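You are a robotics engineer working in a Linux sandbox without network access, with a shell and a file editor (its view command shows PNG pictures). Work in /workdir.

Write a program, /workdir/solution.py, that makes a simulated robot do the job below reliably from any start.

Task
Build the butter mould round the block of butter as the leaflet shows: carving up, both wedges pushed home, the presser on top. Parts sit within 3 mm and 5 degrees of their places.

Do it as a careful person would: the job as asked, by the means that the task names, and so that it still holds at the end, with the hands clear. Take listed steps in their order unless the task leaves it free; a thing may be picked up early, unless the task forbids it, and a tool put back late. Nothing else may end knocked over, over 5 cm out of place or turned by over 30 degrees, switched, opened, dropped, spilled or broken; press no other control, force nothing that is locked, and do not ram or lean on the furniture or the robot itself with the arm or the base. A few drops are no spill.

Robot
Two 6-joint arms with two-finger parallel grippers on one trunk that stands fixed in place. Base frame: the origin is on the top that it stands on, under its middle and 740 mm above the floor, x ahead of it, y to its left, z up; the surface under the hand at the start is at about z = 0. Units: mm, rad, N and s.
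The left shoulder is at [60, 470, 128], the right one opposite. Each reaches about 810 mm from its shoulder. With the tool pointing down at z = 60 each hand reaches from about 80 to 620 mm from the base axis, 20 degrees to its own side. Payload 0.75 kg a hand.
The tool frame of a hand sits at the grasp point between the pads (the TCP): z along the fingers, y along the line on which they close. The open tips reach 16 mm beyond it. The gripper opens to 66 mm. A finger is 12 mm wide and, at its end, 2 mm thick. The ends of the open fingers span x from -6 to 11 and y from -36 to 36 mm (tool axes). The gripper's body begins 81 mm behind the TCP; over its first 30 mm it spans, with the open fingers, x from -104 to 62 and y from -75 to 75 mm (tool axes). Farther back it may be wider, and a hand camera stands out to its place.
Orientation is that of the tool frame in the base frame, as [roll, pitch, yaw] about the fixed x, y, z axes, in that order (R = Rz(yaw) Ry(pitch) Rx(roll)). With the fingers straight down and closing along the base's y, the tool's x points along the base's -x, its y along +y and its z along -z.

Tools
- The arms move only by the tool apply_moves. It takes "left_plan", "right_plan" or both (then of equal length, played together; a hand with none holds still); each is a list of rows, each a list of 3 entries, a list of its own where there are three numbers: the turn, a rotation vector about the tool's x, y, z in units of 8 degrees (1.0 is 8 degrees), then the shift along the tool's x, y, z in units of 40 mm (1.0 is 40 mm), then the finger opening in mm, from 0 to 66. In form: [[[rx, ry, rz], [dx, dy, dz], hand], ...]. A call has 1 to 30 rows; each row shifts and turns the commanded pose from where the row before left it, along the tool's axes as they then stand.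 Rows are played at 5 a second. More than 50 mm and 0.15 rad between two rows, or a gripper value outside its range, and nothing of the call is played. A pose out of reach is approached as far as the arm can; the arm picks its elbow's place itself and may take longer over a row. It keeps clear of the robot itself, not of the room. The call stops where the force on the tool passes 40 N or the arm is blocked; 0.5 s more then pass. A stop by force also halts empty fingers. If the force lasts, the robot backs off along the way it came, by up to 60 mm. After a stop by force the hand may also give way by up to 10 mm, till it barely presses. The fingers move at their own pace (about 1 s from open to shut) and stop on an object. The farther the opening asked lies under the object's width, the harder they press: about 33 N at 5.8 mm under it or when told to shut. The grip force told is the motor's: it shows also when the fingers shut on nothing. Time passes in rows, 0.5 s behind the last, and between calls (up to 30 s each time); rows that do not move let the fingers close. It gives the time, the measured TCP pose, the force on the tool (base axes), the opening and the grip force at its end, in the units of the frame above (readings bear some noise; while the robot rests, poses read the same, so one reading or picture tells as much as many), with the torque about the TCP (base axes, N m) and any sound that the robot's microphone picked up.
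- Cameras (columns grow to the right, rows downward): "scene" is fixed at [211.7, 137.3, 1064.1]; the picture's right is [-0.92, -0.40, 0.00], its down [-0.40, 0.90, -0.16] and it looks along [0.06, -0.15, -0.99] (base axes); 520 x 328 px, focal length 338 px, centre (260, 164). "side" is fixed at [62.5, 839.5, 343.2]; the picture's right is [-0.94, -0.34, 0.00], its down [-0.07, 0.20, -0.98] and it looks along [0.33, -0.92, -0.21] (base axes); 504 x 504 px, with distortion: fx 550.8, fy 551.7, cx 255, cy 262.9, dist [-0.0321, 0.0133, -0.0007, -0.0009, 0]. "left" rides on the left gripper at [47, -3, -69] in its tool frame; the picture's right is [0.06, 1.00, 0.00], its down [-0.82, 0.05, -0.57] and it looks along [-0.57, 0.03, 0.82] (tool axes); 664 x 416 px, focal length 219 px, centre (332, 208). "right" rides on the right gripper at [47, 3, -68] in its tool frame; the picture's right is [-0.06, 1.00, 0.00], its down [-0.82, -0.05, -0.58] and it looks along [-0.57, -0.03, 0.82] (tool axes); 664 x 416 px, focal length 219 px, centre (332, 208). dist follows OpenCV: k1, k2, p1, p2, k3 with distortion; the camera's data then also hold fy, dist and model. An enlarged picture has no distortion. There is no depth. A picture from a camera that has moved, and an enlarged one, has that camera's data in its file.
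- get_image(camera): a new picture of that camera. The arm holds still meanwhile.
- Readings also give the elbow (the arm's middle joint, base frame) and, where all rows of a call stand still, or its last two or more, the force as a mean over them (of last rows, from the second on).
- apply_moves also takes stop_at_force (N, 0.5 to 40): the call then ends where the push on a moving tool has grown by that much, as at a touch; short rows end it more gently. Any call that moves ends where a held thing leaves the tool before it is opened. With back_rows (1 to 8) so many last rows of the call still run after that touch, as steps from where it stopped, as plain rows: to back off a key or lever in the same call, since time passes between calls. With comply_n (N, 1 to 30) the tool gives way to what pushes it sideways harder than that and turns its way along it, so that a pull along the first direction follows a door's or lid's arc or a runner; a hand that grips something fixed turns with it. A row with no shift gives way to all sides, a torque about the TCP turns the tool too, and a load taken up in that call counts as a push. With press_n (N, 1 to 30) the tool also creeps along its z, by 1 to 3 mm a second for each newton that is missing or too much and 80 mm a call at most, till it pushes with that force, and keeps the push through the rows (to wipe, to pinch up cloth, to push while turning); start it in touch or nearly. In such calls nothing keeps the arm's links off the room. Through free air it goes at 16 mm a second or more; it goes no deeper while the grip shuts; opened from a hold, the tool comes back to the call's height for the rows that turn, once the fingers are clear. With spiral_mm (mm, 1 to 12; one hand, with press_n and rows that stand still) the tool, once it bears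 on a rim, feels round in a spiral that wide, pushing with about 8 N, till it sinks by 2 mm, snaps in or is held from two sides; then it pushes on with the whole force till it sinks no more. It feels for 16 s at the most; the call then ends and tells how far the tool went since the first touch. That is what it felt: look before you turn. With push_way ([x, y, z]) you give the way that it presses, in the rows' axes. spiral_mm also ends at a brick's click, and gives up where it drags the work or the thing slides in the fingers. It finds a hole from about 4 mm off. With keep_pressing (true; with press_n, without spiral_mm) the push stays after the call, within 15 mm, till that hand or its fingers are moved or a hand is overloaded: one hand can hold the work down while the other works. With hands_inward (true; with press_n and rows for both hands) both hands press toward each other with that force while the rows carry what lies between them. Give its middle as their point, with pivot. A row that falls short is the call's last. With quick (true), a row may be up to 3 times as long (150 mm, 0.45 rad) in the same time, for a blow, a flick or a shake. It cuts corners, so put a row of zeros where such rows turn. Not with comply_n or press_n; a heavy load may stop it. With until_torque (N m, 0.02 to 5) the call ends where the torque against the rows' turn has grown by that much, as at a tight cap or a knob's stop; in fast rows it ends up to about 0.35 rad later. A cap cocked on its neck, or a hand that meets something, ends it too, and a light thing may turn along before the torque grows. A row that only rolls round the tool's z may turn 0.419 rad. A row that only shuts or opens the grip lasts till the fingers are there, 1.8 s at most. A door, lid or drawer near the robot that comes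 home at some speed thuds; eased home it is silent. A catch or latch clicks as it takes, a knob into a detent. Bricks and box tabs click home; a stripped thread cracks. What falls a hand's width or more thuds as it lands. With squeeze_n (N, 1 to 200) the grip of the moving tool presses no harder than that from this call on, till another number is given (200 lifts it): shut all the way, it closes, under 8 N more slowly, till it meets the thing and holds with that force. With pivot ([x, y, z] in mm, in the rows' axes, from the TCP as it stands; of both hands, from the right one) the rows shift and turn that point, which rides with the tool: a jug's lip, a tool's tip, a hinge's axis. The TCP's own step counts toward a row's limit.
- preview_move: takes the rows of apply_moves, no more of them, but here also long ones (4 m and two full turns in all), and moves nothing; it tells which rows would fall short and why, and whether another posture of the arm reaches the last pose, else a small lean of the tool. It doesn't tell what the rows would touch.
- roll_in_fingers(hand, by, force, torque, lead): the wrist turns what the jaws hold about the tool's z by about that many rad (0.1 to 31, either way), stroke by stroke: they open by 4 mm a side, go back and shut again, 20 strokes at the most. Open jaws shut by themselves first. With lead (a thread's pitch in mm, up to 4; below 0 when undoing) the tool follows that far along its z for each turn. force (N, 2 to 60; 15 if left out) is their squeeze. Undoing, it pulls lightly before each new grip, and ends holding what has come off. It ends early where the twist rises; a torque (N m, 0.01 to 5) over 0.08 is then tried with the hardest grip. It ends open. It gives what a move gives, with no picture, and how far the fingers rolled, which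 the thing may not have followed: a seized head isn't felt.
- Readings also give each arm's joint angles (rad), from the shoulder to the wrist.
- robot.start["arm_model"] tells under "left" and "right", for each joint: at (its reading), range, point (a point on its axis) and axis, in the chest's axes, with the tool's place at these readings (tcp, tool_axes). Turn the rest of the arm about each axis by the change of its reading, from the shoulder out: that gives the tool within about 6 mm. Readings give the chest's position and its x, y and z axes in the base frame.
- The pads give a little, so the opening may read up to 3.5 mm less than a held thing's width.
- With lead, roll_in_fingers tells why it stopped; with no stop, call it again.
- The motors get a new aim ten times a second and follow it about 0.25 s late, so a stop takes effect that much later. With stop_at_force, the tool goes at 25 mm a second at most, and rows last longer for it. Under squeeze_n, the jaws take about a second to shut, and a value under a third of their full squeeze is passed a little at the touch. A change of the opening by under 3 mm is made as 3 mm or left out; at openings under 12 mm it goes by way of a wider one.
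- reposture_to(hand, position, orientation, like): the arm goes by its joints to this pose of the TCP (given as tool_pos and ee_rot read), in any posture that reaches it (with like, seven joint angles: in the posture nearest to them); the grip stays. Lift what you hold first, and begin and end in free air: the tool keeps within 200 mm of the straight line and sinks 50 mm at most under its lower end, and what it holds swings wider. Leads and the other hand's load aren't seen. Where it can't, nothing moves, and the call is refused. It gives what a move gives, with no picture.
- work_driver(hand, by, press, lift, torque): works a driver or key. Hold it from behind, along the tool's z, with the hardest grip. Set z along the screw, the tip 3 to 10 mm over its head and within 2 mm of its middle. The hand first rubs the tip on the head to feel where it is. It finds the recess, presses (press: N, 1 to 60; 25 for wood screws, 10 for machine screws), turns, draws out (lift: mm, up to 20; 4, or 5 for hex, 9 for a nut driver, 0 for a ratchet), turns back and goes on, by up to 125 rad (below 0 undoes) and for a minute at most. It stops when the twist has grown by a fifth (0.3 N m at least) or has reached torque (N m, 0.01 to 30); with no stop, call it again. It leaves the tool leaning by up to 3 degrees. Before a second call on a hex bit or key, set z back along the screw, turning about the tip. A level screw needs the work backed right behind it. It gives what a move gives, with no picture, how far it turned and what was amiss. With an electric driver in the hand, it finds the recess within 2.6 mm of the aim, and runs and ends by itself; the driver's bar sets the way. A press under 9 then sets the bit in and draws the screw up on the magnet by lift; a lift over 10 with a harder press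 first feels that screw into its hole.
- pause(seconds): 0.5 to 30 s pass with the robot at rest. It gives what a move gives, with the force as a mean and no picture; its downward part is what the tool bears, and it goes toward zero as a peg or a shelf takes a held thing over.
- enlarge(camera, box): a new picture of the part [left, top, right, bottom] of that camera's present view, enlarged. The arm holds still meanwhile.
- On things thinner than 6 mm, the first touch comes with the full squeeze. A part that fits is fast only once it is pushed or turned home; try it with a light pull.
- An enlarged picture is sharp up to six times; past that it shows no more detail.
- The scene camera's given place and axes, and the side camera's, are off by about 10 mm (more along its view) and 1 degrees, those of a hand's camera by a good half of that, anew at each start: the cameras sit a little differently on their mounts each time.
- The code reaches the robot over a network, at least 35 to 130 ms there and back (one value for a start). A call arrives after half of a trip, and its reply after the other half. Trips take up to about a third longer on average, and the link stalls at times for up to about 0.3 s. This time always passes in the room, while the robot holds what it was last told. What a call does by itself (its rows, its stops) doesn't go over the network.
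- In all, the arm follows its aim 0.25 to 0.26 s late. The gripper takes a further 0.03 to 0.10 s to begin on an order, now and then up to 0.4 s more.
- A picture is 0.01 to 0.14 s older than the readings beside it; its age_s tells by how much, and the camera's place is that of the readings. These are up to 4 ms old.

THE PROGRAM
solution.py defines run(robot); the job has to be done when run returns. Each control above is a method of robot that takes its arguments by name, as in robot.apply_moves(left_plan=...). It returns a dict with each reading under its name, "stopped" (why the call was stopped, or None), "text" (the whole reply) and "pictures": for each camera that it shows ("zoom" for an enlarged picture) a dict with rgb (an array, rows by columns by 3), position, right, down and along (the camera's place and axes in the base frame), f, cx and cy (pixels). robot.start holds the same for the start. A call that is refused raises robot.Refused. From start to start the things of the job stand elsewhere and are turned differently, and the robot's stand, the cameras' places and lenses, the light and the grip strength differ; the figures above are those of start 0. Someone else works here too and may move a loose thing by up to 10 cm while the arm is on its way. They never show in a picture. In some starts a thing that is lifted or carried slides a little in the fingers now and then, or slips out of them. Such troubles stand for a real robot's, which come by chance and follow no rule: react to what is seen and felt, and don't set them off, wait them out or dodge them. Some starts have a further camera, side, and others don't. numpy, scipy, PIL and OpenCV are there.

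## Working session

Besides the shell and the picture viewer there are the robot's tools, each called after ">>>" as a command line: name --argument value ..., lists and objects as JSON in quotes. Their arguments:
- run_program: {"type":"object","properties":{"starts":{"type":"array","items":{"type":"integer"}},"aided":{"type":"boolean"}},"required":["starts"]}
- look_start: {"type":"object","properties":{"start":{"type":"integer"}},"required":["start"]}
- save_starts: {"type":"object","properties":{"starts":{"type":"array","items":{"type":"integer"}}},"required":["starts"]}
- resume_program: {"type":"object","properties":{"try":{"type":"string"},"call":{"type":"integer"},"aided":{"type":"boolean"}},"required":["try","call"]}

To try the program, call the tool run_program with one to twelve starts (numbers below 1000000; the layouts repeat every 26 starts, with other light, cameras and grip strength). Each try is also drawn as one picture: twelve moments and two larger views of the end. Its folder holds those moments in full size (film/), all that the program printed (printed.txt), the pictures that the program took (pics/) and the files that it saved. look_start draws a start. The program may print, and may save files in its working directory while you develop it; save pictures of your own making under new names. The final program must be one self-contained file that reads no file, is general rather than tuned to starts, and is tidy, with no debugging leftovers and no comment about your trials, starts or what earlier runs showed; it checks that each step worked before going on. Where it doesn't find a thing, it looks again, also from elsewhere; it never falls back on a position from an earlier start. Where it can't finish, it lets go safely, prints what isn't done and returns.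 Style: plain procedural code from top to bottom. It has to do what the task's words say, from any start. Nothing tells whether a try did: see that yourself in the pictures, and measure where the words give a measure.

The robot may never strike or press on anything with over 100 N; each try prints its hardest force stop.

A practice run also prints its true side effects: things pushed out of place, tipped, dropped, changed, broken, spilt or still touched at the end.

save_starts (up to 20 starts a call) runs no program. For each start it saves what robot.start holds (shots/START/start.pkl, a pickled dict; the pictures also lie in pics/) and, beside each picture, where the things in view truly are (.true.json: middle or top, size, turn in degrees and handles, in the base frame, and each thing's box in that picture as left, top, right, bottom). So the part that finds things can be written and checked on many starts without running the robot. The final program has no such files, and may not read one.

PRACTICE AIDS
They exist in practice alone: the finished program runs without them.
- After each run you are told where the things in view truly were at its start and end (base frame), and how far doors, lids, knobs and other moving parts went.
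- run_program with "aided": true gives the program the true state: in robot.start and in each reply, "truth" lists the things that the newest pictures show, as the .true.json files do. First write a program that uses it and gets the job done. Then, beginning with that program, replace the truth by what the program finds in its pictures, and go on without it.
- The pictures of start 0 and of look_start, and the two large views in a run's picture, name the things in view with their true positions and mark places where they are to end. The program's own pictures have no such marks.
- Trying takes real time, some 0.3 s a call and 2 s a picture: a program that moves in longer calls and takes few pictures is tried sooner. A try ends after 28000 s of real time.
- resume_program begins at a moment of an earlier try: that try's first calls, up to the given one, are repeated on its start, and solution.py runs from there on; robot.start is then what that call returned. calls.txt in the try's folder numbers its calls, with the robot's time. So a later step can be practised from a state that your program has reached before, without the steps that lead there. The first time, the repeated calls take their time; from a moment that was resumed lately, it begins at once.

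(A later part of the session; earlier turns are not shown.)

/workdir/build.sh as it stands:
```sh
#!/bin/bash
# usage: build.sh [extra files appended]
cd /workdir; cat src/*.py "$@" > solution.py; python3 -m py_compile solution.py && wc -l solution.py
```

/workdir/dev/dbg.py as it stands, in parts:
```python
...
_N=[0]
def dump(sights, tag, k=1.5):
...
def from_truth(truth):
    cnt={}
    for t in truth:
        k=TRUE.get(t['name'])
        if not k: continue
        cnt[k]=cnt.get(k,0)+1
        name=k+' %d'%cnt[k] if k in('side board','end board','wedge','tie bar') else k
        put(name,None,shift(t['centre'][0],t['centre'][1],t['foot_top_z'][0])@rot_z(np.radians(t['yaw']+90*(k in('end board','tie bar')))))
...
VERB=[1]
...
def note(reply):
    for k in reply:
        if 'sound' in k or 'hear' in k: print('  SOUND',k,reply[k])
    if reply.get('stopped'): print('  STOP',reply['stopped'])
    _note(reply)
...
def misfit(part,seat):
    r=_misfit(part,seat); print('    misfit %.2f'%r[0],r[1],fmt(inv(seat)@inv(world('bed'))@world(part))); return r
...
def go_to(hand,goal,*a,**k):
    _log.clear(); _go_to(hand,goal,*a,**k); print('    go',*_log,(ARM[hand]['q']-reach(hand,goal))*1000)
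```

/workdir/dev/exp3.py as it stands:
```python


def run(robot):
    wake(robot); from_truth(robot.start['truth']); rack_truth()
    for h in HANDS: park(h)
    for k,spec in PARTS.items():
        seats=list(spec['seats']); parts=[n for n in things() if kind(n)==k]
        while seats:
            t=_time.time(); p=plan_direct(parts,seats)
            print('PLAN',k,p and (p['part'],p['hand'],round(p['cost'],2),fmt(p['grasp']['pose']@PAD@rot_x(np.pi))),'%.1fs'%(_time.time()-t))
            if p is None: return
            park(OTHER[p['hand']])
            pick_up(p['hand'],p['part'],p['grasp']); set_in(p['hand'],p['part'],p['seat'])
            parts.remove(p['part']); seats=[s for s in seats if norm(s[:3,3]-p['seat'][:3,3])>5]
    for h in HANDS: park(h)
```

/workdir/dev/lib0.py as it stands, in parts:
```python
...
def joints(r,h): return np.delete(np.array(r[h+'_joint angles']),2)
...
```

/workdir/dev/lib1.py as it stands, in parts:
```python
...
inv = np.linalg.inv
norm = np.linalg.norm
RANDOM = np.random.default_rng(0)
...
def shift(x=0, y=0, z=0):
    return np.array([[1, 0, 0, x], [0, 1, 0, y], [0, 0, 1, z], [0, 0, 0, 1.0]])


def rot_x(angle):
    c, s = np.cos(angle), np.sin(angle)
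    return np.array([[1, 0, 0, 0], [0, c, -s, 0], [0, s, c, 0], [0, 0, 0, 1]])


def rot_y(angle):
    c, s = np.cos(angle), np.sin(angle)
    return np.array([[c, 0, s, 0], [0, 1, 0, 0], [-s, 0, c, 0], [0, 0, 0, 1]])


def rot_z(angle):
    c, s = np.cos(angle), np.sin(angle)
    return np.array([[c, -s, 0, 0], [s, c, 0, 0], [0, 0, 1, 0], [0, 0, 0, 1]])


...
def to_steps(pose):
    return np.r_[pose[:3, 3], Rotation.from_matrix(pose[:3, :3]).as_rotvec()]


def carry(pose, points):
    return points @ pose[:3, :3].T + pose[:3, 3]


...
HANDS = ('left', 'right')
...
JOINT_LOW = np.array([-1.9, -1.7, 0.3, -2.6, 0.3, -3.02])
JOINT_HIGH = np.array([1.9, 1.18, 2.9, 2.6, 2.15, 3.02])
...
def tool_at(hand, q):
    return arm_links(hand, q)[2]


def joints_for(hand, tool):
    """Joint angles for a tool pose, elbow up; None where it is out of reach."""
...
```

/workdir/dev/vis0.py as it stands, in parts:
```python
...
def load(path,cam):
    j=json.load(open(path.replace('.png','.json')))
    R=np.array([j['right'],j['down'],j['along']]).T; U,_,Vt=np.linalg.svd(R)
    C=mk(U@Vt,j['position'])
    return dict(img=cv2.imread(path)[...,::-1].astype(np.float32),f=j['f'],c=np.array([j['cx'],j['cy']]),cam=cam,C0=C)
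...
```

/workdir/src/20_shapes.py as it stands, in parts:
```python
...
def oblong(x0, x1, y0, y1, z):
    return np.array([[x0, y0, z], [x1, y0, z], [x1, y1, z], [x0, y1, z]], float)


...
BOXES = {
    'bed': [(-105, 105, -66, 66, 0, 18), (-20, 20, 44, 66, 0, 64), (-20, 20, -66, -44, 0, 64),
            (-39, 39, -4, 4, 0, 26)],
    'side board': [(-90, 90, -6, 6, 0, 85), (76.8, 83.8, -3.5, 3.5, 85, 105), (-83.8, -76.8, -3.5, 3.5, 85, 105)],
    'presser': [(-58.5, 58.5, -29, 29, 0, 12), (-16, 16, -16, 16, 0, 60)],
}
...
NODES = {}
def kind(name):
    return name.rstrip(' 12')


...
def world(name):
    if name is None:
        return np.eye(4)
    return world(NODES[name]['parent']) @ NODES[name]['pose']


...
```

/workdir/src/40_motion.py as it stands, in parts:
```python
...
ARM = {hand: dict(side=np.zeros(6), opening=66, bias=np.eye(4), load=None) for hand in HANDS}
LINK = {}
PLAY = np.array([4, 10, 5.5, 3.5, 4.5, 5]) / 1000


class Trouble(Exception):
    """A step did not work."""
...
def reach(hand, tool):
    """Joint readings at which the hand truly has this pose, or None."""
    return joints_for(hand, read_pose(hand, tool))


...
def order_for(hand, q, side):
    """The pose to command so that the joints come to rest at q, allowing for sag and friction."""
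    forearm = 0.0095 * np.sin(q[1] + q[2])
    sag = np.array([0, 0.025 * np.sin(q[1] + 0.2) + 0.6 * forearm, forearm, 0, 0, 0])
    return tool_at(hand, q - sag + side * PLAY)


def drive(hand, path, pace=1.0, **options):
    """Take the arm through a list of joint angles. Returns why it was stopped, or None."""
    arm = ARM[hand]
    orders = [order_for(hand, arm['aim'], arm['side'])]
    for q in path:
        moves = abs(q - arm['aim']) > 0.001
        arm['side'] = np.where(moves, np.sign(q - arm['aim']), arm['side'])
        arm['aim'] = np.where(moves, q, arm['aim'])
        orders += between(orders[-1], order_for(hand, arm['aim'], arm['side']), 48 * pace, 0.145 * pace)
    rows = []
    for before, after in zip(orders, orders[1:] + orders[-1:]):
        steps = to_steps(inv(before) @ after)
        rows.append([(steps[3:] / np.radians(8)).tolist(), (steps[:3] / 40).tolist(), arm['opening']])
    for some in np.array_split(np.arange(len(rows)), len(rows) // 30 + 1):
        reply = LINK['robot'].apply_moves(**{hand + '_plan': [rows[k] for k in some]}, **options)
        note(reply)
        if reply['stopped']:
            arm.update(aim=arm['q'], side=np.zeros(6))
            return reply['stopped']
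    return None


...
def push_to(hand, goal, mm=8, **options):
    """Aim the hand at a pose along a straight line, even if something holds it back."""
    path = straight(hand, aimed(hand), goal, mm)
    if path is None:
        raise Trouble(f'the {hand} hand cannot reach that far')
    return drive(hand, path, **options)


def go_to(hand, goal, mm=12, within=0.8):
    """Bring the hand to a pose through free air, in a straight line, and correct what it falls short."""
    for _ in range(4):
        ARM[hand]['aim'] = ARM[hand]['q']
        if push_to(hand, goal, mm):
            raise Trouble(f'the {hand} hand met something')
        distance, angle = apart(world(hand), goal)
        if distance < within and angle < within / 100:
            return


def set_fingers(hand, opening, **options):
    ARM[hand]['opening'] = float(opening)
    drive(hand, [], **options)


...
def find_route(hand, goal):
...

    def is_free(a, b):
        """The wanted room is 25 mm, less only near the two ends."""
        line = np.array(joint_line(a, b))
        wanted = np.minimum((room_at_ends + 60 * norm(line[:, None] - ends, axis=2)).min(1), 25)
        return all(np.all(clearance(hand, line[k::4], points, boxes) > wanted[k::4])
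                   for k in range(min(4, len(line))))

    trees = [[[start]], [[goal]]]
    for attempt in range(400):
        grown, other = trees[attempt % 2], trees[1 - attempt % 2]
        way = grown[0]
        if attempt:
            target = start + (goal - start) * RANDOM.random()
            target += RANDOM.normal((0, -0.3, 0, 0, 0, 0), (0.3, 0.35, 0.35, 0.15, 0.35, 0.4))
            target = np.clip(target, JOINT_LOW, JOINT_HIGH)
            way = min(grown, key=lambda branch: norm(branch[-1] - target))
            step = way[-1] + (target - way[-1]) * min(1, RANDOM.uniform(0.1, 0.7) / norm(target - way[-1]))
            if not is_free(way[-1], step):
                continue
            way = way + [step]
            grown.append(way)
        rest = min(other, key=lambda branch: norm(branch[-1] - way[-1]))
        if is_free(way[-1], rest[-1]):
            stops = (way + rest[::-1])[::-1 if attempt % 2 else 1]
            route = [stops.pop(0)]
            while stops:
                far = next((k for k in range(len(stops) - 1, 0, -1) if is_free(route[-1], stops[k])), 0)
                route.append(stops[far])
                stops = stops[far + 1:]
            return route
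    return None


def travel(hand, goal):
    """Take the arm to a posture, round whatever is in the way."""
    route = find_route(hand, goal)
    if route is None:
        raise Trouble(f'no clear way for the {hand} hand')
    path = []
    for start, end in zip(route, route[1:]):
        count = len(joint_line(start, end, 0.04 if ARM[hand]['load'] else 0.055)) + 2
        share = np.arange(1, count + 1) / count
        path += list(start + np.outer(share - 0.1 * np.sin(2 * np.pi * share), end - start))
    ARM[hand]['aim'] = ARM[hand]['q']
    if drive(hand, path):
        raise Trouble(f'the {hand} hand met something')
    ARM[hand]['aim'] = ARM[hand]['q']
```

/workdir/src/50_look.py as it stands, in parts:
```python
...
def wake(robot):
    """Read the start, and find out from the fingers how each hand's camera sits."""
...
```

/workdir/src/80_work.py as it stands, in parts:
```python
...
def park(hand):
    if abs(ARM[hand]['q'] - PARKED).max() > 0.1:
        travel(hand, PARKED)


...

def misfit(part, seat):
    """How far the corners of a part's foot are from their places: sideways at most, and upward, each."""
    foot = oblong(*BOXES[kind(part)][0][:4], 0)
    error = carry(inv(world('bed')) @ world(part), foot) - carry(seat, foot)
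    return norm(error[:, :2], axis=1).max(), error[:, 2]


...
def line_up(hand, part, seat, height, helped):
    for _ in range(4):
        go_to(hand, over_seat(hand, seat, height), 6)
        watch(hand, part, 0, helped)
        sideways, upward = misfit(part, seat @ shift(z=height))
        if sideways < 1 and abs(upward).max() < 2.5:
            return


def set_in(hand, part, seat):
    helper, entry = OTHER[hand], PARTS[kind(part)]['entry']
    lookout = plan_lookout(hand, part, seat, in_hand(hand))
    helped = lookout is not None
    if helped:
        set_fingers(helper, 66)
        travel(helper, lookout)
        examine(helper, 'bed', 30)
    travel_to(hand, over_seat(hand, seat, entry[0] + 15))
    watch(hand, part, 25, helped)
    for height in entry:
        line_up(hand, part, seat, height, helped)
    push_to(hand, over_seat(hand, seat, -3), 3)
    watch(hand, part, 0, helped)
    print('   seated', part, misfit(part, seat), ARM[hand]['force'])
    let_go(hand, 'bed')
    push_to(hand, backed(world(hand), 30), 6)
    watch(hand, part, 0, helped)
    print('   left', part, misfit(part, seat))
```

View /workdir/m.png

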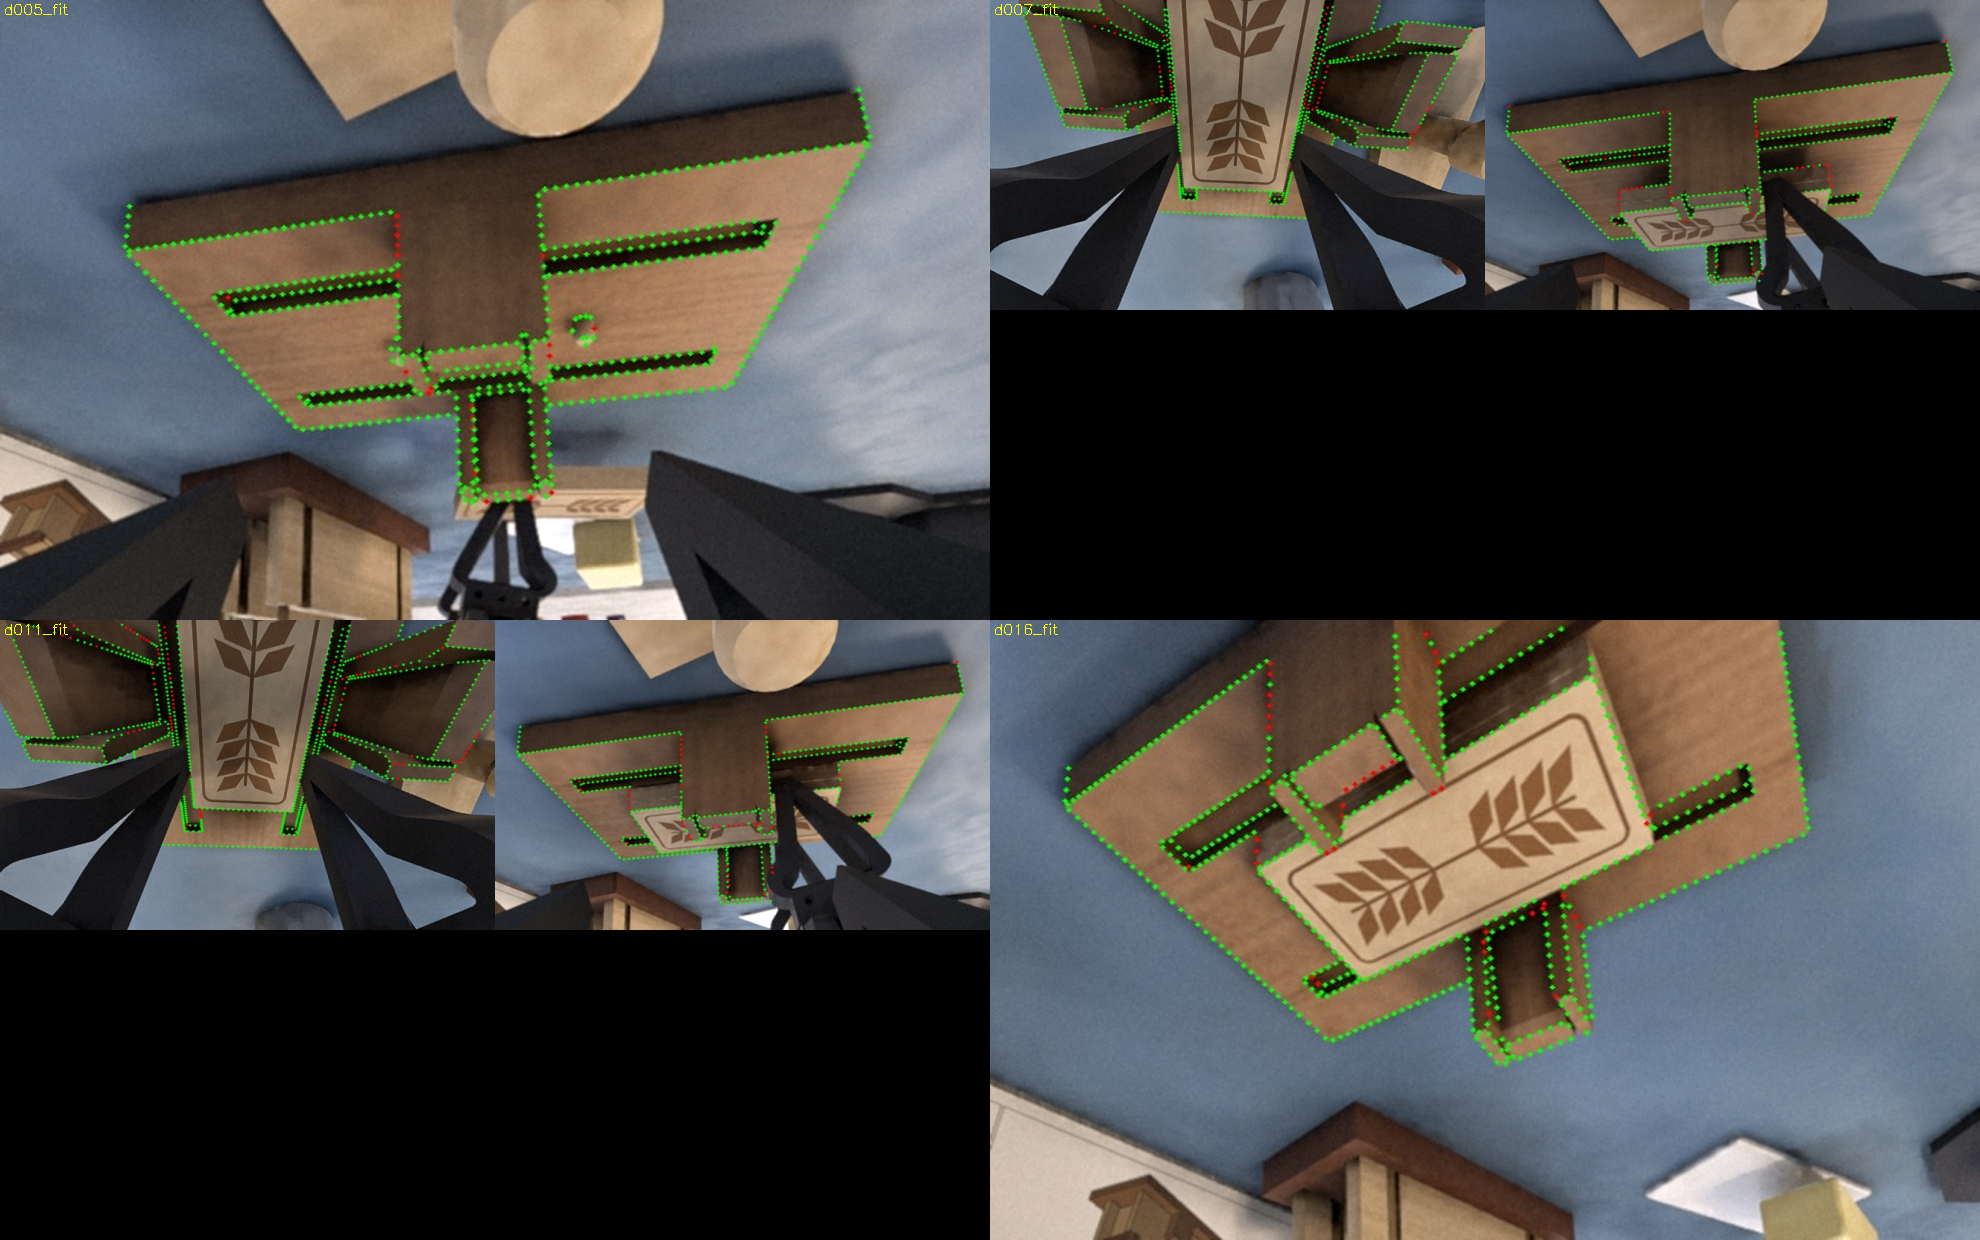

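```bash
cd /workdir; cat > dev/id4.py <<'E'
import sys,pickle; sys.path[:0]=['/workdir/dev']
from lib0 import *
log=pickle.load(open('/workdir/runs/007_start10/id_log.pkl','rb'))
q0=log[0][0]
C=np.array([l[0]-q0 for l in log])*1000; Q=np.array([joints(l[1],'left')-q0 for l in log])*1000
np.set_printoptions(precision=0,linewidth=250)
for j in range(6):
    s=slice(3+17*j,4+17*(j+1)); print('j',j); print(' c',C[s,j]); print(' q',Q[s,j])
print(Q[:22,4]); print(Q[:22,3]); print(np.diff([l[1]['t'] for l in log])[:20])
E
python3 dev/id4.py
```

```text
j 0
 c [ 0. 30. 26. 22. 18. 14. 10.  6.  2. -2.  2.  6. 10. 14. 18. 22. 26.  0.]
 q [-2. 29. 29. 27. 22. 22. 17. 12. 12.  5.  5.  5.  6.  6. 13. 17. 22.  8.]
j 1
 c [ 0. 30. 26. 22. 18. 14. 10.  6.  2. -2.  2.  6. 10. 14. 18. 22. 26.  0.]
 q [13. 39. 39. 39. 39. 39. 39. 37. 36. 30. 30. 30. 30. 30. 30. 30. 34. 30.]
j 2
 c [ 0. 30. 26. 22. 18. 14. 10.  6.  2. -2.  2.  6. 10. 14. 18. 22. 26.  0.]
 q [11. 32. 32. 32. 32. 29. 25. 25. 16. 13. 13. 13. 15. 22. 29. 29. 32. 18.]
j 3
 c [ 0. 30. 26. 22. 18. 14. 10.  6.  2. -2.  2.  6. 10. 14. 18. 22. 26.  0.]
 q [ 2. 26. 26. 26. 19. 19. 14.  9.  9.  2.  2.  2. 10. 10. 12. 21. 21.  7.]
j 4
 c [ 0. 30. 26. 22. 18. 14. 10.  6.  2. -2.  2.  6. 10. 14. 18. 22. 26.  0.]
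 q [-2. 19. 19. 21. 16. 10. 12.  7.  3.  0.  0.  0.  0.  9.  9. 14. 14.  0.]
j 5
 c [ 0. 30. 26. 22. 18. 14. 10.  6.  2. -2.  2.  6. 10. 14. 18. 22. 26.  0.]
 q [-1. 18. 18. 18. 18. 18. 13. 11.  4.  4.  4.  4. 11. 11. 15. 15. 18.  2.]
[-2. -2. -2. -2.  0.  2.  2. -2. -2. -2. -4. -4. -7. -7. -7. -7. -7. -9. -7. -5. -2. -2.]
[ 2.  2.  2.  2.  0.  0.  2.  2.  0.  0.  2. -2.  0. -2. -2. -2.  0. -2. -2.  0. -3. -2.]
[1. 1. 1. 1. 1. 1. 1. 1. 1. 1. 1. 1. 1. 1. 1. 1. 1. 1. 1. 1.]
```

```bash
cd /workdir; cat > dev/exp4.py <<'E'


def raw(h,qs):
    """qs: commanded joint angles (sag included by order_for), side=0"""
    a=ARM[h]; orders=[order_for(h,a['c'],np.zeros(6))]+[order_for(h,q,np.zeros(6)) for q in qs]; a['c']=qs[-1]
    rows=[]
    for b,c in zip(orders,orders[1:]):
        s=to_steps(inv(b)@c); rows.append([(s[3:]/np.radians(8)).tolist(),(s[:3]/40).tolist(),66])
    note(LINK['robot'].apply_moves(**{h+'_plan':rows})); return a['q']
def run(robot):
    VERB[0]=0; wake(robot)
    for h in HANDS: park(h)
    rng=np.random.default_rng(1); out=[]
    W=np.array([5,12,7,5,7,7])/1000
    for h,T in (('left',shift(280,60,160)@rot_z(0.8)@rot_x(np.pi)),('right',shift(280,-330,170)@rot_z(2.0)@rot_x(np.pi))):
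        q0=reach(h,T); travel(h,q0); T=tool_at(h,q0)
        note(robot.reposture_to(hand=h,position=T[:3,3].tolist(),orientation=Rotation.from_matrix(T[:3,:3]).as_euler('xyz').tolist()))
        a=ARM[h]; f=0.0095*np.sin(q0[1]+q0[2]); a['c']=q0+np.array([0,0.025*np.sin(q0[1]+0.2)+0.6*f,f,0,0,0])
        for name in ('ramp','step','d1','d1big','d2','slow'):
            E=[]
            for k in range(14):
                g=q0+rng.normal(0,0.008,6); s=np.array([1,-1,1,1,1,1]) 
                if name=='ramp': qs=[g-s*W*3]*2+[g-s*W*3*t for t in (0.75,0.5,0.25,0)]+[g]
                if name=='step': qs=[g-s*W*3]*3+[g]*2
                if name=='slow': qs=[g-s*W*3]*2+[g-s*W*3*t for t in np.linspace(1,0,12)]+[g]
                if name=='d1': qs=[g+s*W*t*(-1)**i for i,t in enumerate(np.linspace(3,0.5,14))]+[g]
                if name=='d1big': qs=[g+s*W*t*(-1)**i for i,t in enumerate(np.linspace(5,0.5,20))]+[g]
                if name=='d2': qs=[g+s*W*t*(-1)**(i//2) for i,t in enumerate(np.linspace(2.5,0.5,24))]+[g]
                q=raw(h,qs); E.append(np.r_[(q-g)*1000,(tool_at(h,q)@shift(z=70)-tool_at(h,g)@shift(z=70))[:3,3]])
            E=np.array(E); print(h,name,'mean',E.mean(0)[:6],'sd',E.std(0))
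        a['aim']=a['q']; park(h)
E
./build.sh dev/dbg.py dev/exp4.py
```

```text
1195 solution.py
```

>>> run_program --starts '[10]' --aided true

```text
start 10: the program crashed; ended at 118 s after 49 calls; force stops 0; side effects: none; picture: runs/012_start10/film.png
truly, at the start (base frame, mm): butter mould bed middle [269.0, 44.0, 32.0], turned -7.0 degrees; carved wheat plate middle [263.0, 202.0, 8.0], turned -21.0 degrees; block of cold butter middle [237.0, 425.0, 28.0], turned -87.0 degrees; grooved side board middle [427.0, 263.0, 61.0], turned -83.0 degrees; grooved side board middle [478.0, 269.0, 61.0], turned -83.0 degrees; end board middle [441.0, -111.0, 48.0], turned -23.0 degrees; end board middle [489.0, -131.0, 48.0], turned -23.0 degrees; wedge middle [341.0, -217.0, 57.0], turned -93.0 degrees; tie bar middle [103.0, -186.0, 8.0], turned -67.0 degrees; wedge middle [338.0, -279.0, 57.0], turned -93.0 degrees; tie bar middle [191.0, -335.0, 8.0], turned -92.0 degrees; presser middle [231.0, -86.0, 30.0], turned 9.0 degrees; long drying block middle [452.0, 266.0, 12.0], turned -83.0 degrees; wedge block middle [339.0, -248.0, 18.0], turned -93.0 degrees; short drying block middle [465.0, -121.0, 12.0], turned -113.0 degrees; butter slab middle [271.0, 417.0, 3.0], turned -68.0 degrees
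truly, at the end (base frame, mm): butter mould bed middle [269.0, 44.0, 32.0], turned -7.0 degrees; carved wheat plate middle [263.0, 202.0, 8.0], turned -21.0 degrees; block of cold butter middle [237.0, 425.0, 28.0], turned -87.0 degrees; grooved side board middle [427.0, 263.0, 61.0], turned -83.0 degrees; grooved side board middle [478.0, 269.0, 61.0], turned -83.0 degrees; end board middle [441.0, -111.0, 48.0], turned -23.0 degrees; end board middle [489.0, -131.0, 48.0], turned -23.0 degrees; wedge middle [341.0, -217.0, 57.0], turned -93.0 degrees; tie bar middle [103.0, -186.0, 8.0], turned -67.0 degrees; wedge middle [338.0, -279.0, 57.0], turned -93.0 degrees; tie bar middle [191.0, -335.0, 8.0], turned -92.0 degrees; presser middle [231.0, -86.0, 30.0], turned 9.0 degrees; short drying block middle [465.0, -121.0, 12.0], turned -113.0 degrees; long drying block middle [452.0, 266.0, 12.0], turned -83.0 degrees; wedge block middle [339.0, -248.0, 18.0], turned -93.0 degrees; leaflet middle [644.0, 39.0, 133.0], turned -88.0 degrees
left ramp mean [-6.   13.39 -7.13 -4.31 -2.52 -4.87] sd [1.48 2.42 2.49 2.32 2.79 2.87 0.69 0.46 0.73]
left step mean [-6.35 14.41 -8.12 -3.92 -2.29 -4.68] sd [1.67 1.95 3.24 1.48 3.51 1.93 0.85 0.54 0.85]
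left d1 mean [-0.59 -0.65  1.   -1.42  0.82 -0.57] sd [1.05 2.55 3.44 1.28 3.66 2.33 0.77 0.76 1.13]
Traceback (most recent call last):
  File "solution.py", line 1193, in run
    q=raw(h,qs); E.append(np.r_[(q-g)*1000,(tool_at(h,q)@shift(z=70)-tool_at(h,g)@shift(z=70))[:3,3]])
  File "solution.py", line 1173, in raw
    note(LINK['robot'].apply_moves(**{h+'_plan':rows})); return a['q']
         ~~~~~~~~~~~~~~~~~~~~~~~~~^^^^^^^^^^^^^^^^^^^^
Refused: row 2 steps farther than a row can; nothing moved
```

```bash
cd /workdir; python3 - <<'E'
s=open('dev/exp4.py').read()
s=s[:s.index('def run')]+'''def run(robot):
    VERB[0]=0; wake(robot); from_truth(robot.start['truth'])
    for h in HANDS: park(h)
    rng=np.random.default_rng(1); out=[]
    W=np.array([5,12,7,5,7,7])/1000
    for h,T in (('left',shift(330,20,190)@rot_z(0.8)@rot_x(np.pi)@rot_y(0.1)),('left',shift(260,400,190)@rot_z(0.8)@rot_x(np.pi)),('right',shift(280,-130,190)@rot_z(2.0)@rot_x(np.pi))):
        q0=reach(h,T); travel(h,q0); T=tool_at(h,q0)
        note(robot.reposture_to(hand=h,position=T[:3,3].tolist(),orientation=Rotation.from_matrix(T[:3,:3]).as_euler('xyz').tolist()))
        a=ARM[h]; f=0.0095*np.sin(q0[1]+q0[2]); a['c']=q0+np.array([0,0.025*np.sin(q0[1]+0.2)+0.6*f,f,0,0,0])
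        E=[]
        for k in range(12):
            g=q0+rng.normal(0,0.005,6); s=np.array([1,-1,1,1,1,1])*(-1)**k
            q=raw(h,[g-s*W*1.5,g-s*W*3]+[g-s*W*3*t for t in (1,0.66,0.33,0)]+[g]); E.append((q-g)*1000)
        E=np.array(E); np.set_printoptions(precision=1); print(h,q0[:3],'mid',E.mean(0),'w',abs(E[::2].mean(0)-E[1::2].mean(0))/2,'sd',(E[::2].std(0)+E[1::2].std(0))/2)
        a['aim']=a['q']; park(h)
'''
open('dev/exp4.py','w').write(s)
E
./build.sh dev/dbg.py dev/exp4.py
```

```text
1188 solution.py
```

>>> run_program --starts '[1,4,34]' --aided true

```text
start 1: the program ran to its end; ended at 117 s after 49 calls; force stops 0; side effects: none; picture: runs/013_start1/film.png
truly, at the start (base frame, mm): butter mould bed middle [364.0, 99.0, 32.0], turned 127.0 degrees; carved wheat plate middle [205.0, 294.0, 8.0], turned -8.0 degrees; block of cold butter middle [216.0, 530.0, 28.0], turned -80.0 degrees; grooved side board middle [384.0, 419.0, 61.0], turned -110.0 degrees; grooved side board middle [433.0, 401.0, 61.0], turned -110.0 degrees; end board middle [333.0, -139.0, 48.0], turned 5.0 degrees; end board middle [385.0, -135.0, 48.0], turned 5.0 degrees; wedge middle [476.0, -253.0, 57.0], turned -100.0 degrees; tie bar middle [212.0, -306.0, 8.0], turned 33.0 degrees; wedge middle [465.0, -314.0, 57.0], turned -100.0 degrees; tie bar middle [136.0, -64.0, 8.0], turned 154.0 degrees; presser middle [127.0, 171.0, 30.0], turned -101.0 degrees; short drying block middle [359.0, -137.0, 12.0], turned -85.0 degrees; leaflet middle [610.0, 28.0, 133.0], turned -87.0 degrees; long drying block middle [409.0, 410.0, 12.0], turned -110.0 degrees; wedge block middle [471.0, -283.0, 18.0], turned -100.0 degrees
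truly, at the end (base frame, mm): butter mould bed middle [364.0, 99.0, 32.0], turned 127.0 degrees; carved wheat plate middle [205.0, 294.0, 8.0], turned -8.0 degrees; block of cold butter middle [216.0, 530.0, 28.0], turned -80.0 degrees; grooved side board middle [384.0, 419.0, 61.0], turned -110.0 degrees; grooved side board middle [433.0, 401.0, 61.0], turned -110.0 degrees; end board middle [333.0, -139.0, 48.0], turned 5.0 degrees; end board middle [385.0, -135.0, 48.0], turned 5.0 degrees; wedge middle [476.0, -253.0, 57.0], turned -100.0 degrees; tie bar middle [212.0, -306.0, 8.0], turned 33.0 degrees; wedge middle [465.0, -314.0, 57.0], turned -100.0 degrees; tie bar middle [136.0, -64.0, 8.0], turned 154.0 degrees; presser middle [127.0, 171.0, 30.0], turned -101.0 degrees; long drying block middle [409.0, 410.0, 12.0], turned -110.0 degrees; butter slab middle [216.0, 459.0, 3.0], turned -92.0 degrees; wedge block middle [471.0, -283.0, 18.0], turned -100.0 degrees
left [1.1 0.7 0.6] mid [-0.1  0.3  1.7 -0.4  1.  -0.2] w [ 3.7 14.5  6.6  2.2  0.2  5.7] sd [1.5 3.7 5.2 2.3 3.2 1.9]
left [ 0.3 -0.5  2.2] mid [ 0.1  8.4  0.  -1.4 -0.3  0. ] w [1.7 5.5 9.2 3.6 2.2 2.2] sd [2.6 1.2 1.6 3.1 2.5 3.1]
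right [1.  0.2 1.5] mid [-0.3  3.4  0.9  2.1 -1.1 -1.8] w [3.  9.3 6.1 3.6 3.6 3.6] sd [1.8 2.5 3.5 2.4 3.  2.2]

start 4: the program ran to its end; ended at 117 s after 49 calls; force stops 0; side effects: none; picture: runs/013_start4/film.png
truly, at the start (base frame, mm): butter mould bed middle [220.0, -32.0, 32.0], turned -172.0 degrees; carved wheat plate middle [224.0, 122.0, 8.0], turned 175.0 degrees; block of cold butter middle [252.0, 345.0, 28.0], turned -174.0 degrees; grooved side board middle [389.0, 290.0, 61.0], turned -101.0 degrees; grooved side board middle [440.0, 280.0, 61.0], turned -101.0 degrees; end board middle [284.0, -243.0, 48.0], turned 3.0 degrees; end board middle [336.0, -240.0, 48.0], turned 3.0 degrees; wedge middle [443.0, -267.0, 57.0], turned -62.0 degrees; tie bar middle [348.0, -400.0, 8.0], turned 172.0 degrees; wedge middle [472.0, -322.0, 57.0], turned -62.0 degrees; tie bar middle [226.0, -372.0, 8.0], turned 57.0 degrees; presser middle [446.0, -91.0, 30.0], turned 40.0 degrees; short drying block middle [310.0, -241.0, 12.0], turned -87.0 degrees; long drying block middle [415.0, 285.0, 12.0], turned -101.0 degrees; wedge block middle [458.0, -295.0, 18.0], turned -62.0 degrees; butter slab middle [283.0, 326.0, 3.0], turned -84.0 degrees
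truly, at the end (base frame, mm): butter mould bed middle [220.0, -32.0, 32.0], turned -172.0 degrees; carved wheat plate middle [224.0, 122.0, 8.0], turned 175.0 degrees; block of cold butter middle [252.0, 345.0, 28.0], turned -174.0 degrees; grooved side board middle [389.0, 290.0, 61.0], turned -101.0 degrees; grooved side board middle [440.0, 280.0, 61.0], turned -101.0 degrees; end board middle [284.0, -243.0, 48.0], turned 3.0 degrees; end board middle [336.0, -240.0, 48.0], turned 3.0 degrees; wedge middle [443.0, -267.0, 57.0], turned -62.0 degrees; tie bar middle [348.0, -400.0, 8.0], turned 172.0 degrees; wedge middle [472.0, -322.0, 57.0], turned -62.0 degrees; tie bar middle [226.0, -372.0, 8.0], turned 57.0 degrees; presser middle [446.0, -91.0, 30.0], turned 40.0 degrees; butter slab middle [283.0, 326.0, 3.0], turned -84.0 degrees; long drying block middle [415.0, 285.0, 12.0], turned -101.0 degrees; wedge block middle [458.0, -295.0, 18.0], turned -62.0 degrees
left [1.1 0.7 0.6] mid [ 0.9  1.2 -3.4 -1.6  1.7 -1.5] w [ 2.8 11.9  2.3  4.3  4.   6.4] sd [1.8 2.1 3.4 1.9 3.  2.3]
left [ 0.3 -0.5  2.2] mid [-1.4  7.   0.5 -0.4 -1.1 -1.2] w [2.9 4.6 7.3 2.1 1.3 4.8] sd [2.7 2.3 2.2 3.2 2.  3.6]
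right [1.  0.2 1.5] mid [-0.6  2.6 -0.   0.1  0.6 -1.4] w [ 4.1 10.3  5.   3.8  3.8  6.1] sd [1.6 2.  3.  1.5 3.6 2.6]

start 34: the program ran to its end; ended at 121 s after 49 calls; force stops 0; side effects: none; picture: runs/013_start34/film.png
truly, at the start (base frame, mm): butter mould bed middle [352.0, 12.0, 32.0], turned 90.0 degrees; carved wheat plate middle [280.0, 217.0, 8.0], turned -79.0 degrees; block of cold butter middle [297.0, 485.0, 28.0], turned -42.0 degrees; grooved side board middle [389.0, 265.0, 61.0], turned -79.0 degrees; grooved side board middle [440.0, 275.0, 61.0], turned -79.0 degrees; end board middle [351.0, -170.0, 48.0], turned -3.0 degrees; end board middle [403.0, -172.0, 48.0], turned -3.0 degrees; wedge middle [348.0, -342.0, 57.0], turned -123.0 degrees; tie bar middle [199.0, 72.0, 8.0], turned -25.0 degrees; wedge middle [315.0, -394.0, 57.0], turned -123.0 degrees; tie bar middle [464.0, -241.0, 8.0], turned -17.0 degrees; presser middle [117.0, -103.0, 30.0], turned 30.0 degrees; long drying block middle [414.0, 270.0, 12.0], turned -79.0 degrees; short drying block middle [377.0, -171.0, 12.0], turned -93.0 degrees; wedge block middle [332.0, -368.0, 18.0], turned -123.0 degrees; leaflet middle [647.0, -84.0, 133.0], turned -88.0 degrees
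truly, at the end (base frame, mm): butter mould bed middle [352.0, 12.0, 32.0], turned 90.0 degrees; carved wheat plate middle [280.0, 217.0, 8.0], turned -79.0 degrees; block of cold butter middle [297.0, 485.0, 28.0], turned -42.0 degrees; grooved side board middle [389.0, 265.0, 61.0], turned -79.0 degrees; grooved side board middle [440.0, 275.0, 61.0], turned -79.0 degrees; end board middle [351.0, -170.0, 48.0], turned -3.0 degrees; end board middle [403.0, -172.0, 48.0], turned -3.0 degrees; wedge middle [348.0, -342.0, 57.0], turned -123.0 degrees; tie bar middle [199.0, 72.0, 8.0], turned -25.0 degrees; wedge middle [315.0, -394.0, 57.0], turned -123.0 degrees; tie bar middle [464.0, -241.0, 8.0], turned -17.0 degrees; presser middle [117.0, -103.0, 30.0], turned 30.0 degrees; wedge block middle [332.0, -368.0, 18.0], turned -123.0 degrees; butter slab middle [262.0, 451.0, 3.0], turned -118.0 degrees; long drying block middle [414.0, 270.0, 12.0], turned -79.0 degrees
left [1.1 0.7 0.6] mid [ 1.6 -0.3 -0.7 -2.2 -0.8 -0.5] w [ 5.4 13.4  3.8  1.7  2.4  6.3] sd [1.  2.5 3.1 1.2 4.  1.7]
left [ 0.3 -0.5  2.2] mid [ 0.4  8.8  0.3 -2.  -0.4  0.9] w [4.9 6.2 8.3 2.2 1.3 5.7] sd [2.2 1.9 1.4 1.6 1.2 2.9]
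right [1.  0.2 1.5] mid [ 0.6  2.5 -0.  -0.5 -1.6  0.4] w [ 3.4 11.   7.4  2.3  1.8  4.6] sd [0.8 2.  2.  2.2 3.1 2.8]
```

```bash
cd /workdir
python3 - <<'E'
p='/workdir/src/40_motion.py'; s=open(p).read()
s=s.replace("PLAY = np.array([4, 10, 5.5, 3.5, 4.5, 5]) / 1000\n","")
a=s.index("    forearm = 0.0095"); b=s.index("def drive")
s=s[:a]+'''    upper, lower = np.sin(q[1] + 0.2), np.sin(q[1] + q[2])
    sag = np.array([0, 18 * upper + 12 * lower, 9.5 * lower, 0, 0, 0])
    play = np.array([3.6, 2.8, 2, 2.8, 2.3, 5]) + 0.4 * abs(sag)
    return tool_at(hand, q + (side * play - sag) / 1000)


'''+s[b:]
s=s.replace("""        moves = abs(q - arm['aim']) > 0.001
""","""        moves = ((q - arm['aim']) * arm['side'] > 0) | (abs(q - arm['aim']) > 0.002)
""")
a=s.index("def go_to"); b=s.index("def set_fingers")
s=s[:a]+'''def go_to(hand, goal, mm=12, within=1.5):
    """Bring the hand to a pose through free air, in a straight line, and correct what it falls short."""
    arm = ARM[hand]
    points = np.array([[0, 0, 16], [0, 0, -30]])
    if arm['load']:
        points = carry(inv(world(hand)) @ world(arm['load']), foot_of(arm['load']))
    for _ in range(6):
        if push_to(hand, goal, mm):
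            raise Trouble(f'the {hand} hand met something')
        if norm((carry(world(hand), points) - carry(goal, points)) * (1, 1, 0.6), axis=1).max() < within:
            return
        error = arm['q'] - arm['aim']
        arm['aim'] = arm['aim'] + 0.75 * error * (abs(error) > 0.002)


'''+s[b:]
a=s.index("    trees = [[[start]]"); b=s.index("        rest = min(other")
s=s[:a]+'''    trees = [[[start]], [[goal]]]
    for attempt in range(400):
        grown, other = trees[attempt % 2], trees[1 - attempt % 2]
        way = grown[0]
        if attempt:
            if attempt < 7 or RANDOM.random() < 0.5:
                way = grown[-1 if attempt < 7 else RANDOM.integers(len(grown))]
                rise = (0, 0, 45) if attempt < 7 else RANDOM.normal((0, 0, 35), 30)
                step = joints_for(hand, shift(*rise) @ tool_at(hand, way[-1]))
            else:
                target = start + (goal - start) * RANDOM.random()
                target += RANDOM.normal((0, -0.3, 0, 0, 0, 0), (0.3, 0.35, 0.35, 0.15, 0.35, 0.4))
                target = np.clip(target, JOINT_LOW, JOINT_HIGH)
                way = min(grown, key=lambda branch: norm(branch[-1] - target))
                step = way[-1] + (target - way[-1]) * min(1, RANDOM.uniform(0.1, 0.7) / norm(target - way[-1]))
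            if step is None or not is_free(way[-1], step):
                continue
            way = way + [step]
            grown.append(way)
'''+s[b:]
s=s.replace("room_at_ends + 60 *","room_at_ends + 45 *")
s=s.replace("""    ARM[hand]['aim'] = ARM[hand]['q']
    if drive(hand, path):""","""    if drive(hand, path):""")
open(p,'w').write(s)
p='/workdir/src/20_shapes.py'; s=open(p).read()
s+='''

def foot_of(name):
    return oblong(*BOXES[kind(name)][0][:4], 0)
'''
open(p,'w').write(s)
p='/workdir/src/80_work.py'; s=open(p).read()
s=s.replace("    foot = oblong(*BOXES[kind(part)][0][:4], 0)\n","    foot = foot_of(part)\n").replace("if sideways < 1 and","if sideways < 1.5 and").replace("height), 6)\n        watch","height), 6, 1.2)\n        watch")
s=s.replace("""    print('   seated', part, misfit(part, seat), ARM[hand]['force'])""","""    misfit(part, seat)
    print('   seated', part, ARM[hand]['force'])""").replace("""    print('   left', part, misfit(part, seat))""","""    misfit(part, seat)""")
open(p,'w').write(s)
p='/workdir/dev/dbg.py'; s=open(p).read()
s+='''_find_route=find_route
def find_route(hand,goal):
    t=_time.time(); r=_find_route(hand,goal)
    if r is None or _time.time()-t>2:
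        print('  ROUTE',hand,r and len(r),'%.1fs'%(_time.time()-t)); _pickle.dump((NODES,ARM,hand,goal),open('route%03d.pkl'%_N[0],'wb'))
    return r
'''
s=s.replace("print('    go',*_log,(ARM[hand]['q']-reach(hand,goal))*1000)","print('    go',*_log)")
s=s.replace("PLACEHOLDER","")
open(p,'w').write(s)
E
./build.sh dev/dbg.py dev/exp3.py
```

```text
1198 solution.py
```

>>> run_program --starts '[10]' --aided true

```text
start 10: the program crashed; ended at 534 s after 356 calls; force stops 0; side effects: none; picture: runs/014_start10/film.png
truly, at the start (base frame, mm): butter mould bed middle [269.0, 44.0, 32.0], turned -7.0 degrees; carved wheat plate middle [263.0, 202.0, 8.0], turned -21.0 degrees; block of cold butter middle [237.0, 425.0, 28.0], turned -87.0 degrees; grooved side board middle [427.0, 263.0, 61.0], turned -83.0 degrees; grooved side board middle [478.0, 269.0, 61.0], turned -83.0 degrees; end board middle [441.0, -111.0, 48.0], turned -23.0 degrees; end board middle [489.0, -131.0, 48.0], turned -23.0 degrees; wedge middle [341.0, -217.0, 57.0], turned -93.0 degrees; tie bar middle [103.0, -186.0, 8.0], turned -67.0 degrees; wedge middle [338.0, -279.0, 57.0], turned -93.0 degrees; tie bar middle [191.0, -335.0, 8.0], turned -92.0 degrees; presser middle [231.0, -86.0, 30.0], turned 9.0 degrees; long drying block middle [452.0, 266.0, 12.0], turned -83.0 degrees; wedge block middle [339.0, -248.0, 18.0], turned -93.0 degrees; short drying block middle [465.0, -121.0, 12.0], turned -113.0 degrees; butter slab middle [271.0, 417.0, 3.0], turned -68.0 degrees
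truly, at the end (base frame, mm): butter mould bed middle [269.0, 44.0, 32.0], turned -7.0 degrees; carved wheat plate middle [269.0, 44.0, 26.0], turned 174.0 degrees; block of cold butter middle [271.0, 44.0, 55.0], turned -7.0 degrees; grooved side board middle [264.0, 9.0, 65.0], turned 173.0 degrees; grooved side board middle [272.0, 80.0, 65.0], turned -7.0 degrees; end board middle [203.0, 52.0, 58.0], turned -7.0 degrees; end board middle [333.0, 37.0, 58.0], turned -7.0 degrees; wedge middle [264.0, -3.0, 67.0], turned -7.0 degrees; tie bar middle [103.0, -186.0, 8.0], turned -67.0 degrees; wedge middle [337.0, -281.0, 57.0], turned -93.0 degrees; tie bar middle [191.0, -335.0, 8.0], turned -92.0 degrees; presser middle [231.0, -86.0, 30.0], turned 9.0 degrees; wedge block middle [338.0, -250.0, 18.0], turned -93.0 degrees; short drying block middle [462.0, -123.0, 12.0], turned -113.0 degrees; butter slab middle [271.0, 417.0, 3.0], turned -68.0 degrees
3 -0.64 -1.37]
    misfit 0.50 [1.24 1.26 1.31 1.29] [-0.2 -0.3 1.3 | 0.21 -0.03 0.12]
    go 2.3 1.3 1.6 1.9 2.0 2.0
  fit068 bed:0.48 plate:0.00 butter:0.32 sideboard1:0.52 sideboard2:0.13 endboard1:0.61 endboard2:0.56 wedge1:0.40 l[6.7 -17.2 14.8 | -0.10 1.00 -1.56] r[-4.1 0.3 2.2 | 2.36 -1.37 -1.22]
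    misfit 1.82 [1.2  1.82 2.1  1.47] [1.0 1.6 1.6 | 1.23 -1.48 0.17]
    go 1.4
  fit069 bed:0.52 plate:0.00 butter:0.36 sideboard1:0.51 sideboard2:0.12 endboard1:0.63 endboard2:0.30 wedge1:0.40 l[6.5 -17.6 15.4 | 0.10 0.78 -1.65] r[-5.2 0.7 1.5 | 2.15 -2.04 -1.13]
    misfit 2.39 [0.2  0.42 0.36 0.14] [2.2 -0.8 0.3 | -0.25 -0.50 0.20]
    go 1.2 1.9 3.1 1.9 2.4 2.5
  fit070 bed:0.47 plate:0.00 butter:0.31 sideboard1:0.50 sideboard2:0.12 endboard1:0.63 endboard2:0.48 wedge1:0.38 l[6.8 -18.1 16.0 | 0.33 0.78 -1.81] r[-4.1 0.6 1.8 | 2.29 -1.62 -1.27]
    misfit 5.64 [1.18 0.75 0.39 0.81] [2.0 -5.2 1.1 | -1.61 1.01 -0.08]
    go 1.7 1.6
  fit071 bed:0.45 plate:0.00 butter:0.31 sideboard1:0.53 sideboard2:0.16 endboard1:0.63 endboard2:0.53 wedge1:0.41 l[6.3 -18.2 16.0 | 0.36 0.59 -1.74] r[-4.3 0.5 2.0 | 2.33 -1.38 -1.28]
    misfit 1.68 [1.42 1.28 1.4  1.54] [1.7 0.3 1.4 | 0.52 0.33 0.01]
  fit072 bed:0.37 plate:0.00 butter:0.26 sideboard1:0.52 sideboard2:0.09 endboard1:0.63 endboard2:0.62 wedge1:0.46 l[4.7 -18.6 15.9 | 0.30 0.16 -1.40] r[-3.9 0.4 2.0 | 2.71 -1.21 -1.09]
    misfit 1.75 [-0.69 -0.63 -0.38 -0.45] [1.6 0.4 -0.6 | 1.08 -0.18 -0.32]
   seated wedge 1 [ 1.5 -0.1  2.2]
  fit073 bed:0.46 plate:0.00 butter:0.29 sideboard1:0.51 sideboard2:0.08 endboard1:0.66 endboard2:0.58 wedge1:0.24 l[3.5 -19.1 15.2 | 0.26 -0.25 -1.08] r[-3.9 0.0 1.9 | 2.51 -1.26 -1.16]
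    misfit 1.60 [-0.64 -0.57 -0.28 -0.35] [1.6 0.1 -0.5 | 1.27 -0.18 -0.15]
PLAN wedge ('wedge 2', 'right', np.float64(0.99), '[0.0 0.0 87.0 | 23.51 -23.51 87.75]') 0.5s
  fit074 wedge2:0.26 wedgerack:0.47 r[-4.2 0.8 6.6 | 2.53 -1.35 -1.05]
Traceback (most recent call last):
  File "solution.py", line 1196, in run
    pick_up(p['hand'],p['part'],p['grasp']); set_in(p['hand'],p['part'],p['seat'])
    ~~~~~~~^^^^^^^^^^^^^^^^^^^^^^^^^^^^^^^^
  File "solution.py", line 1072, in pick_up
    raise Trouble(f'the {kind(part)} is not where it was')
<run_path>.Trouble: the wedge is not where it was
```

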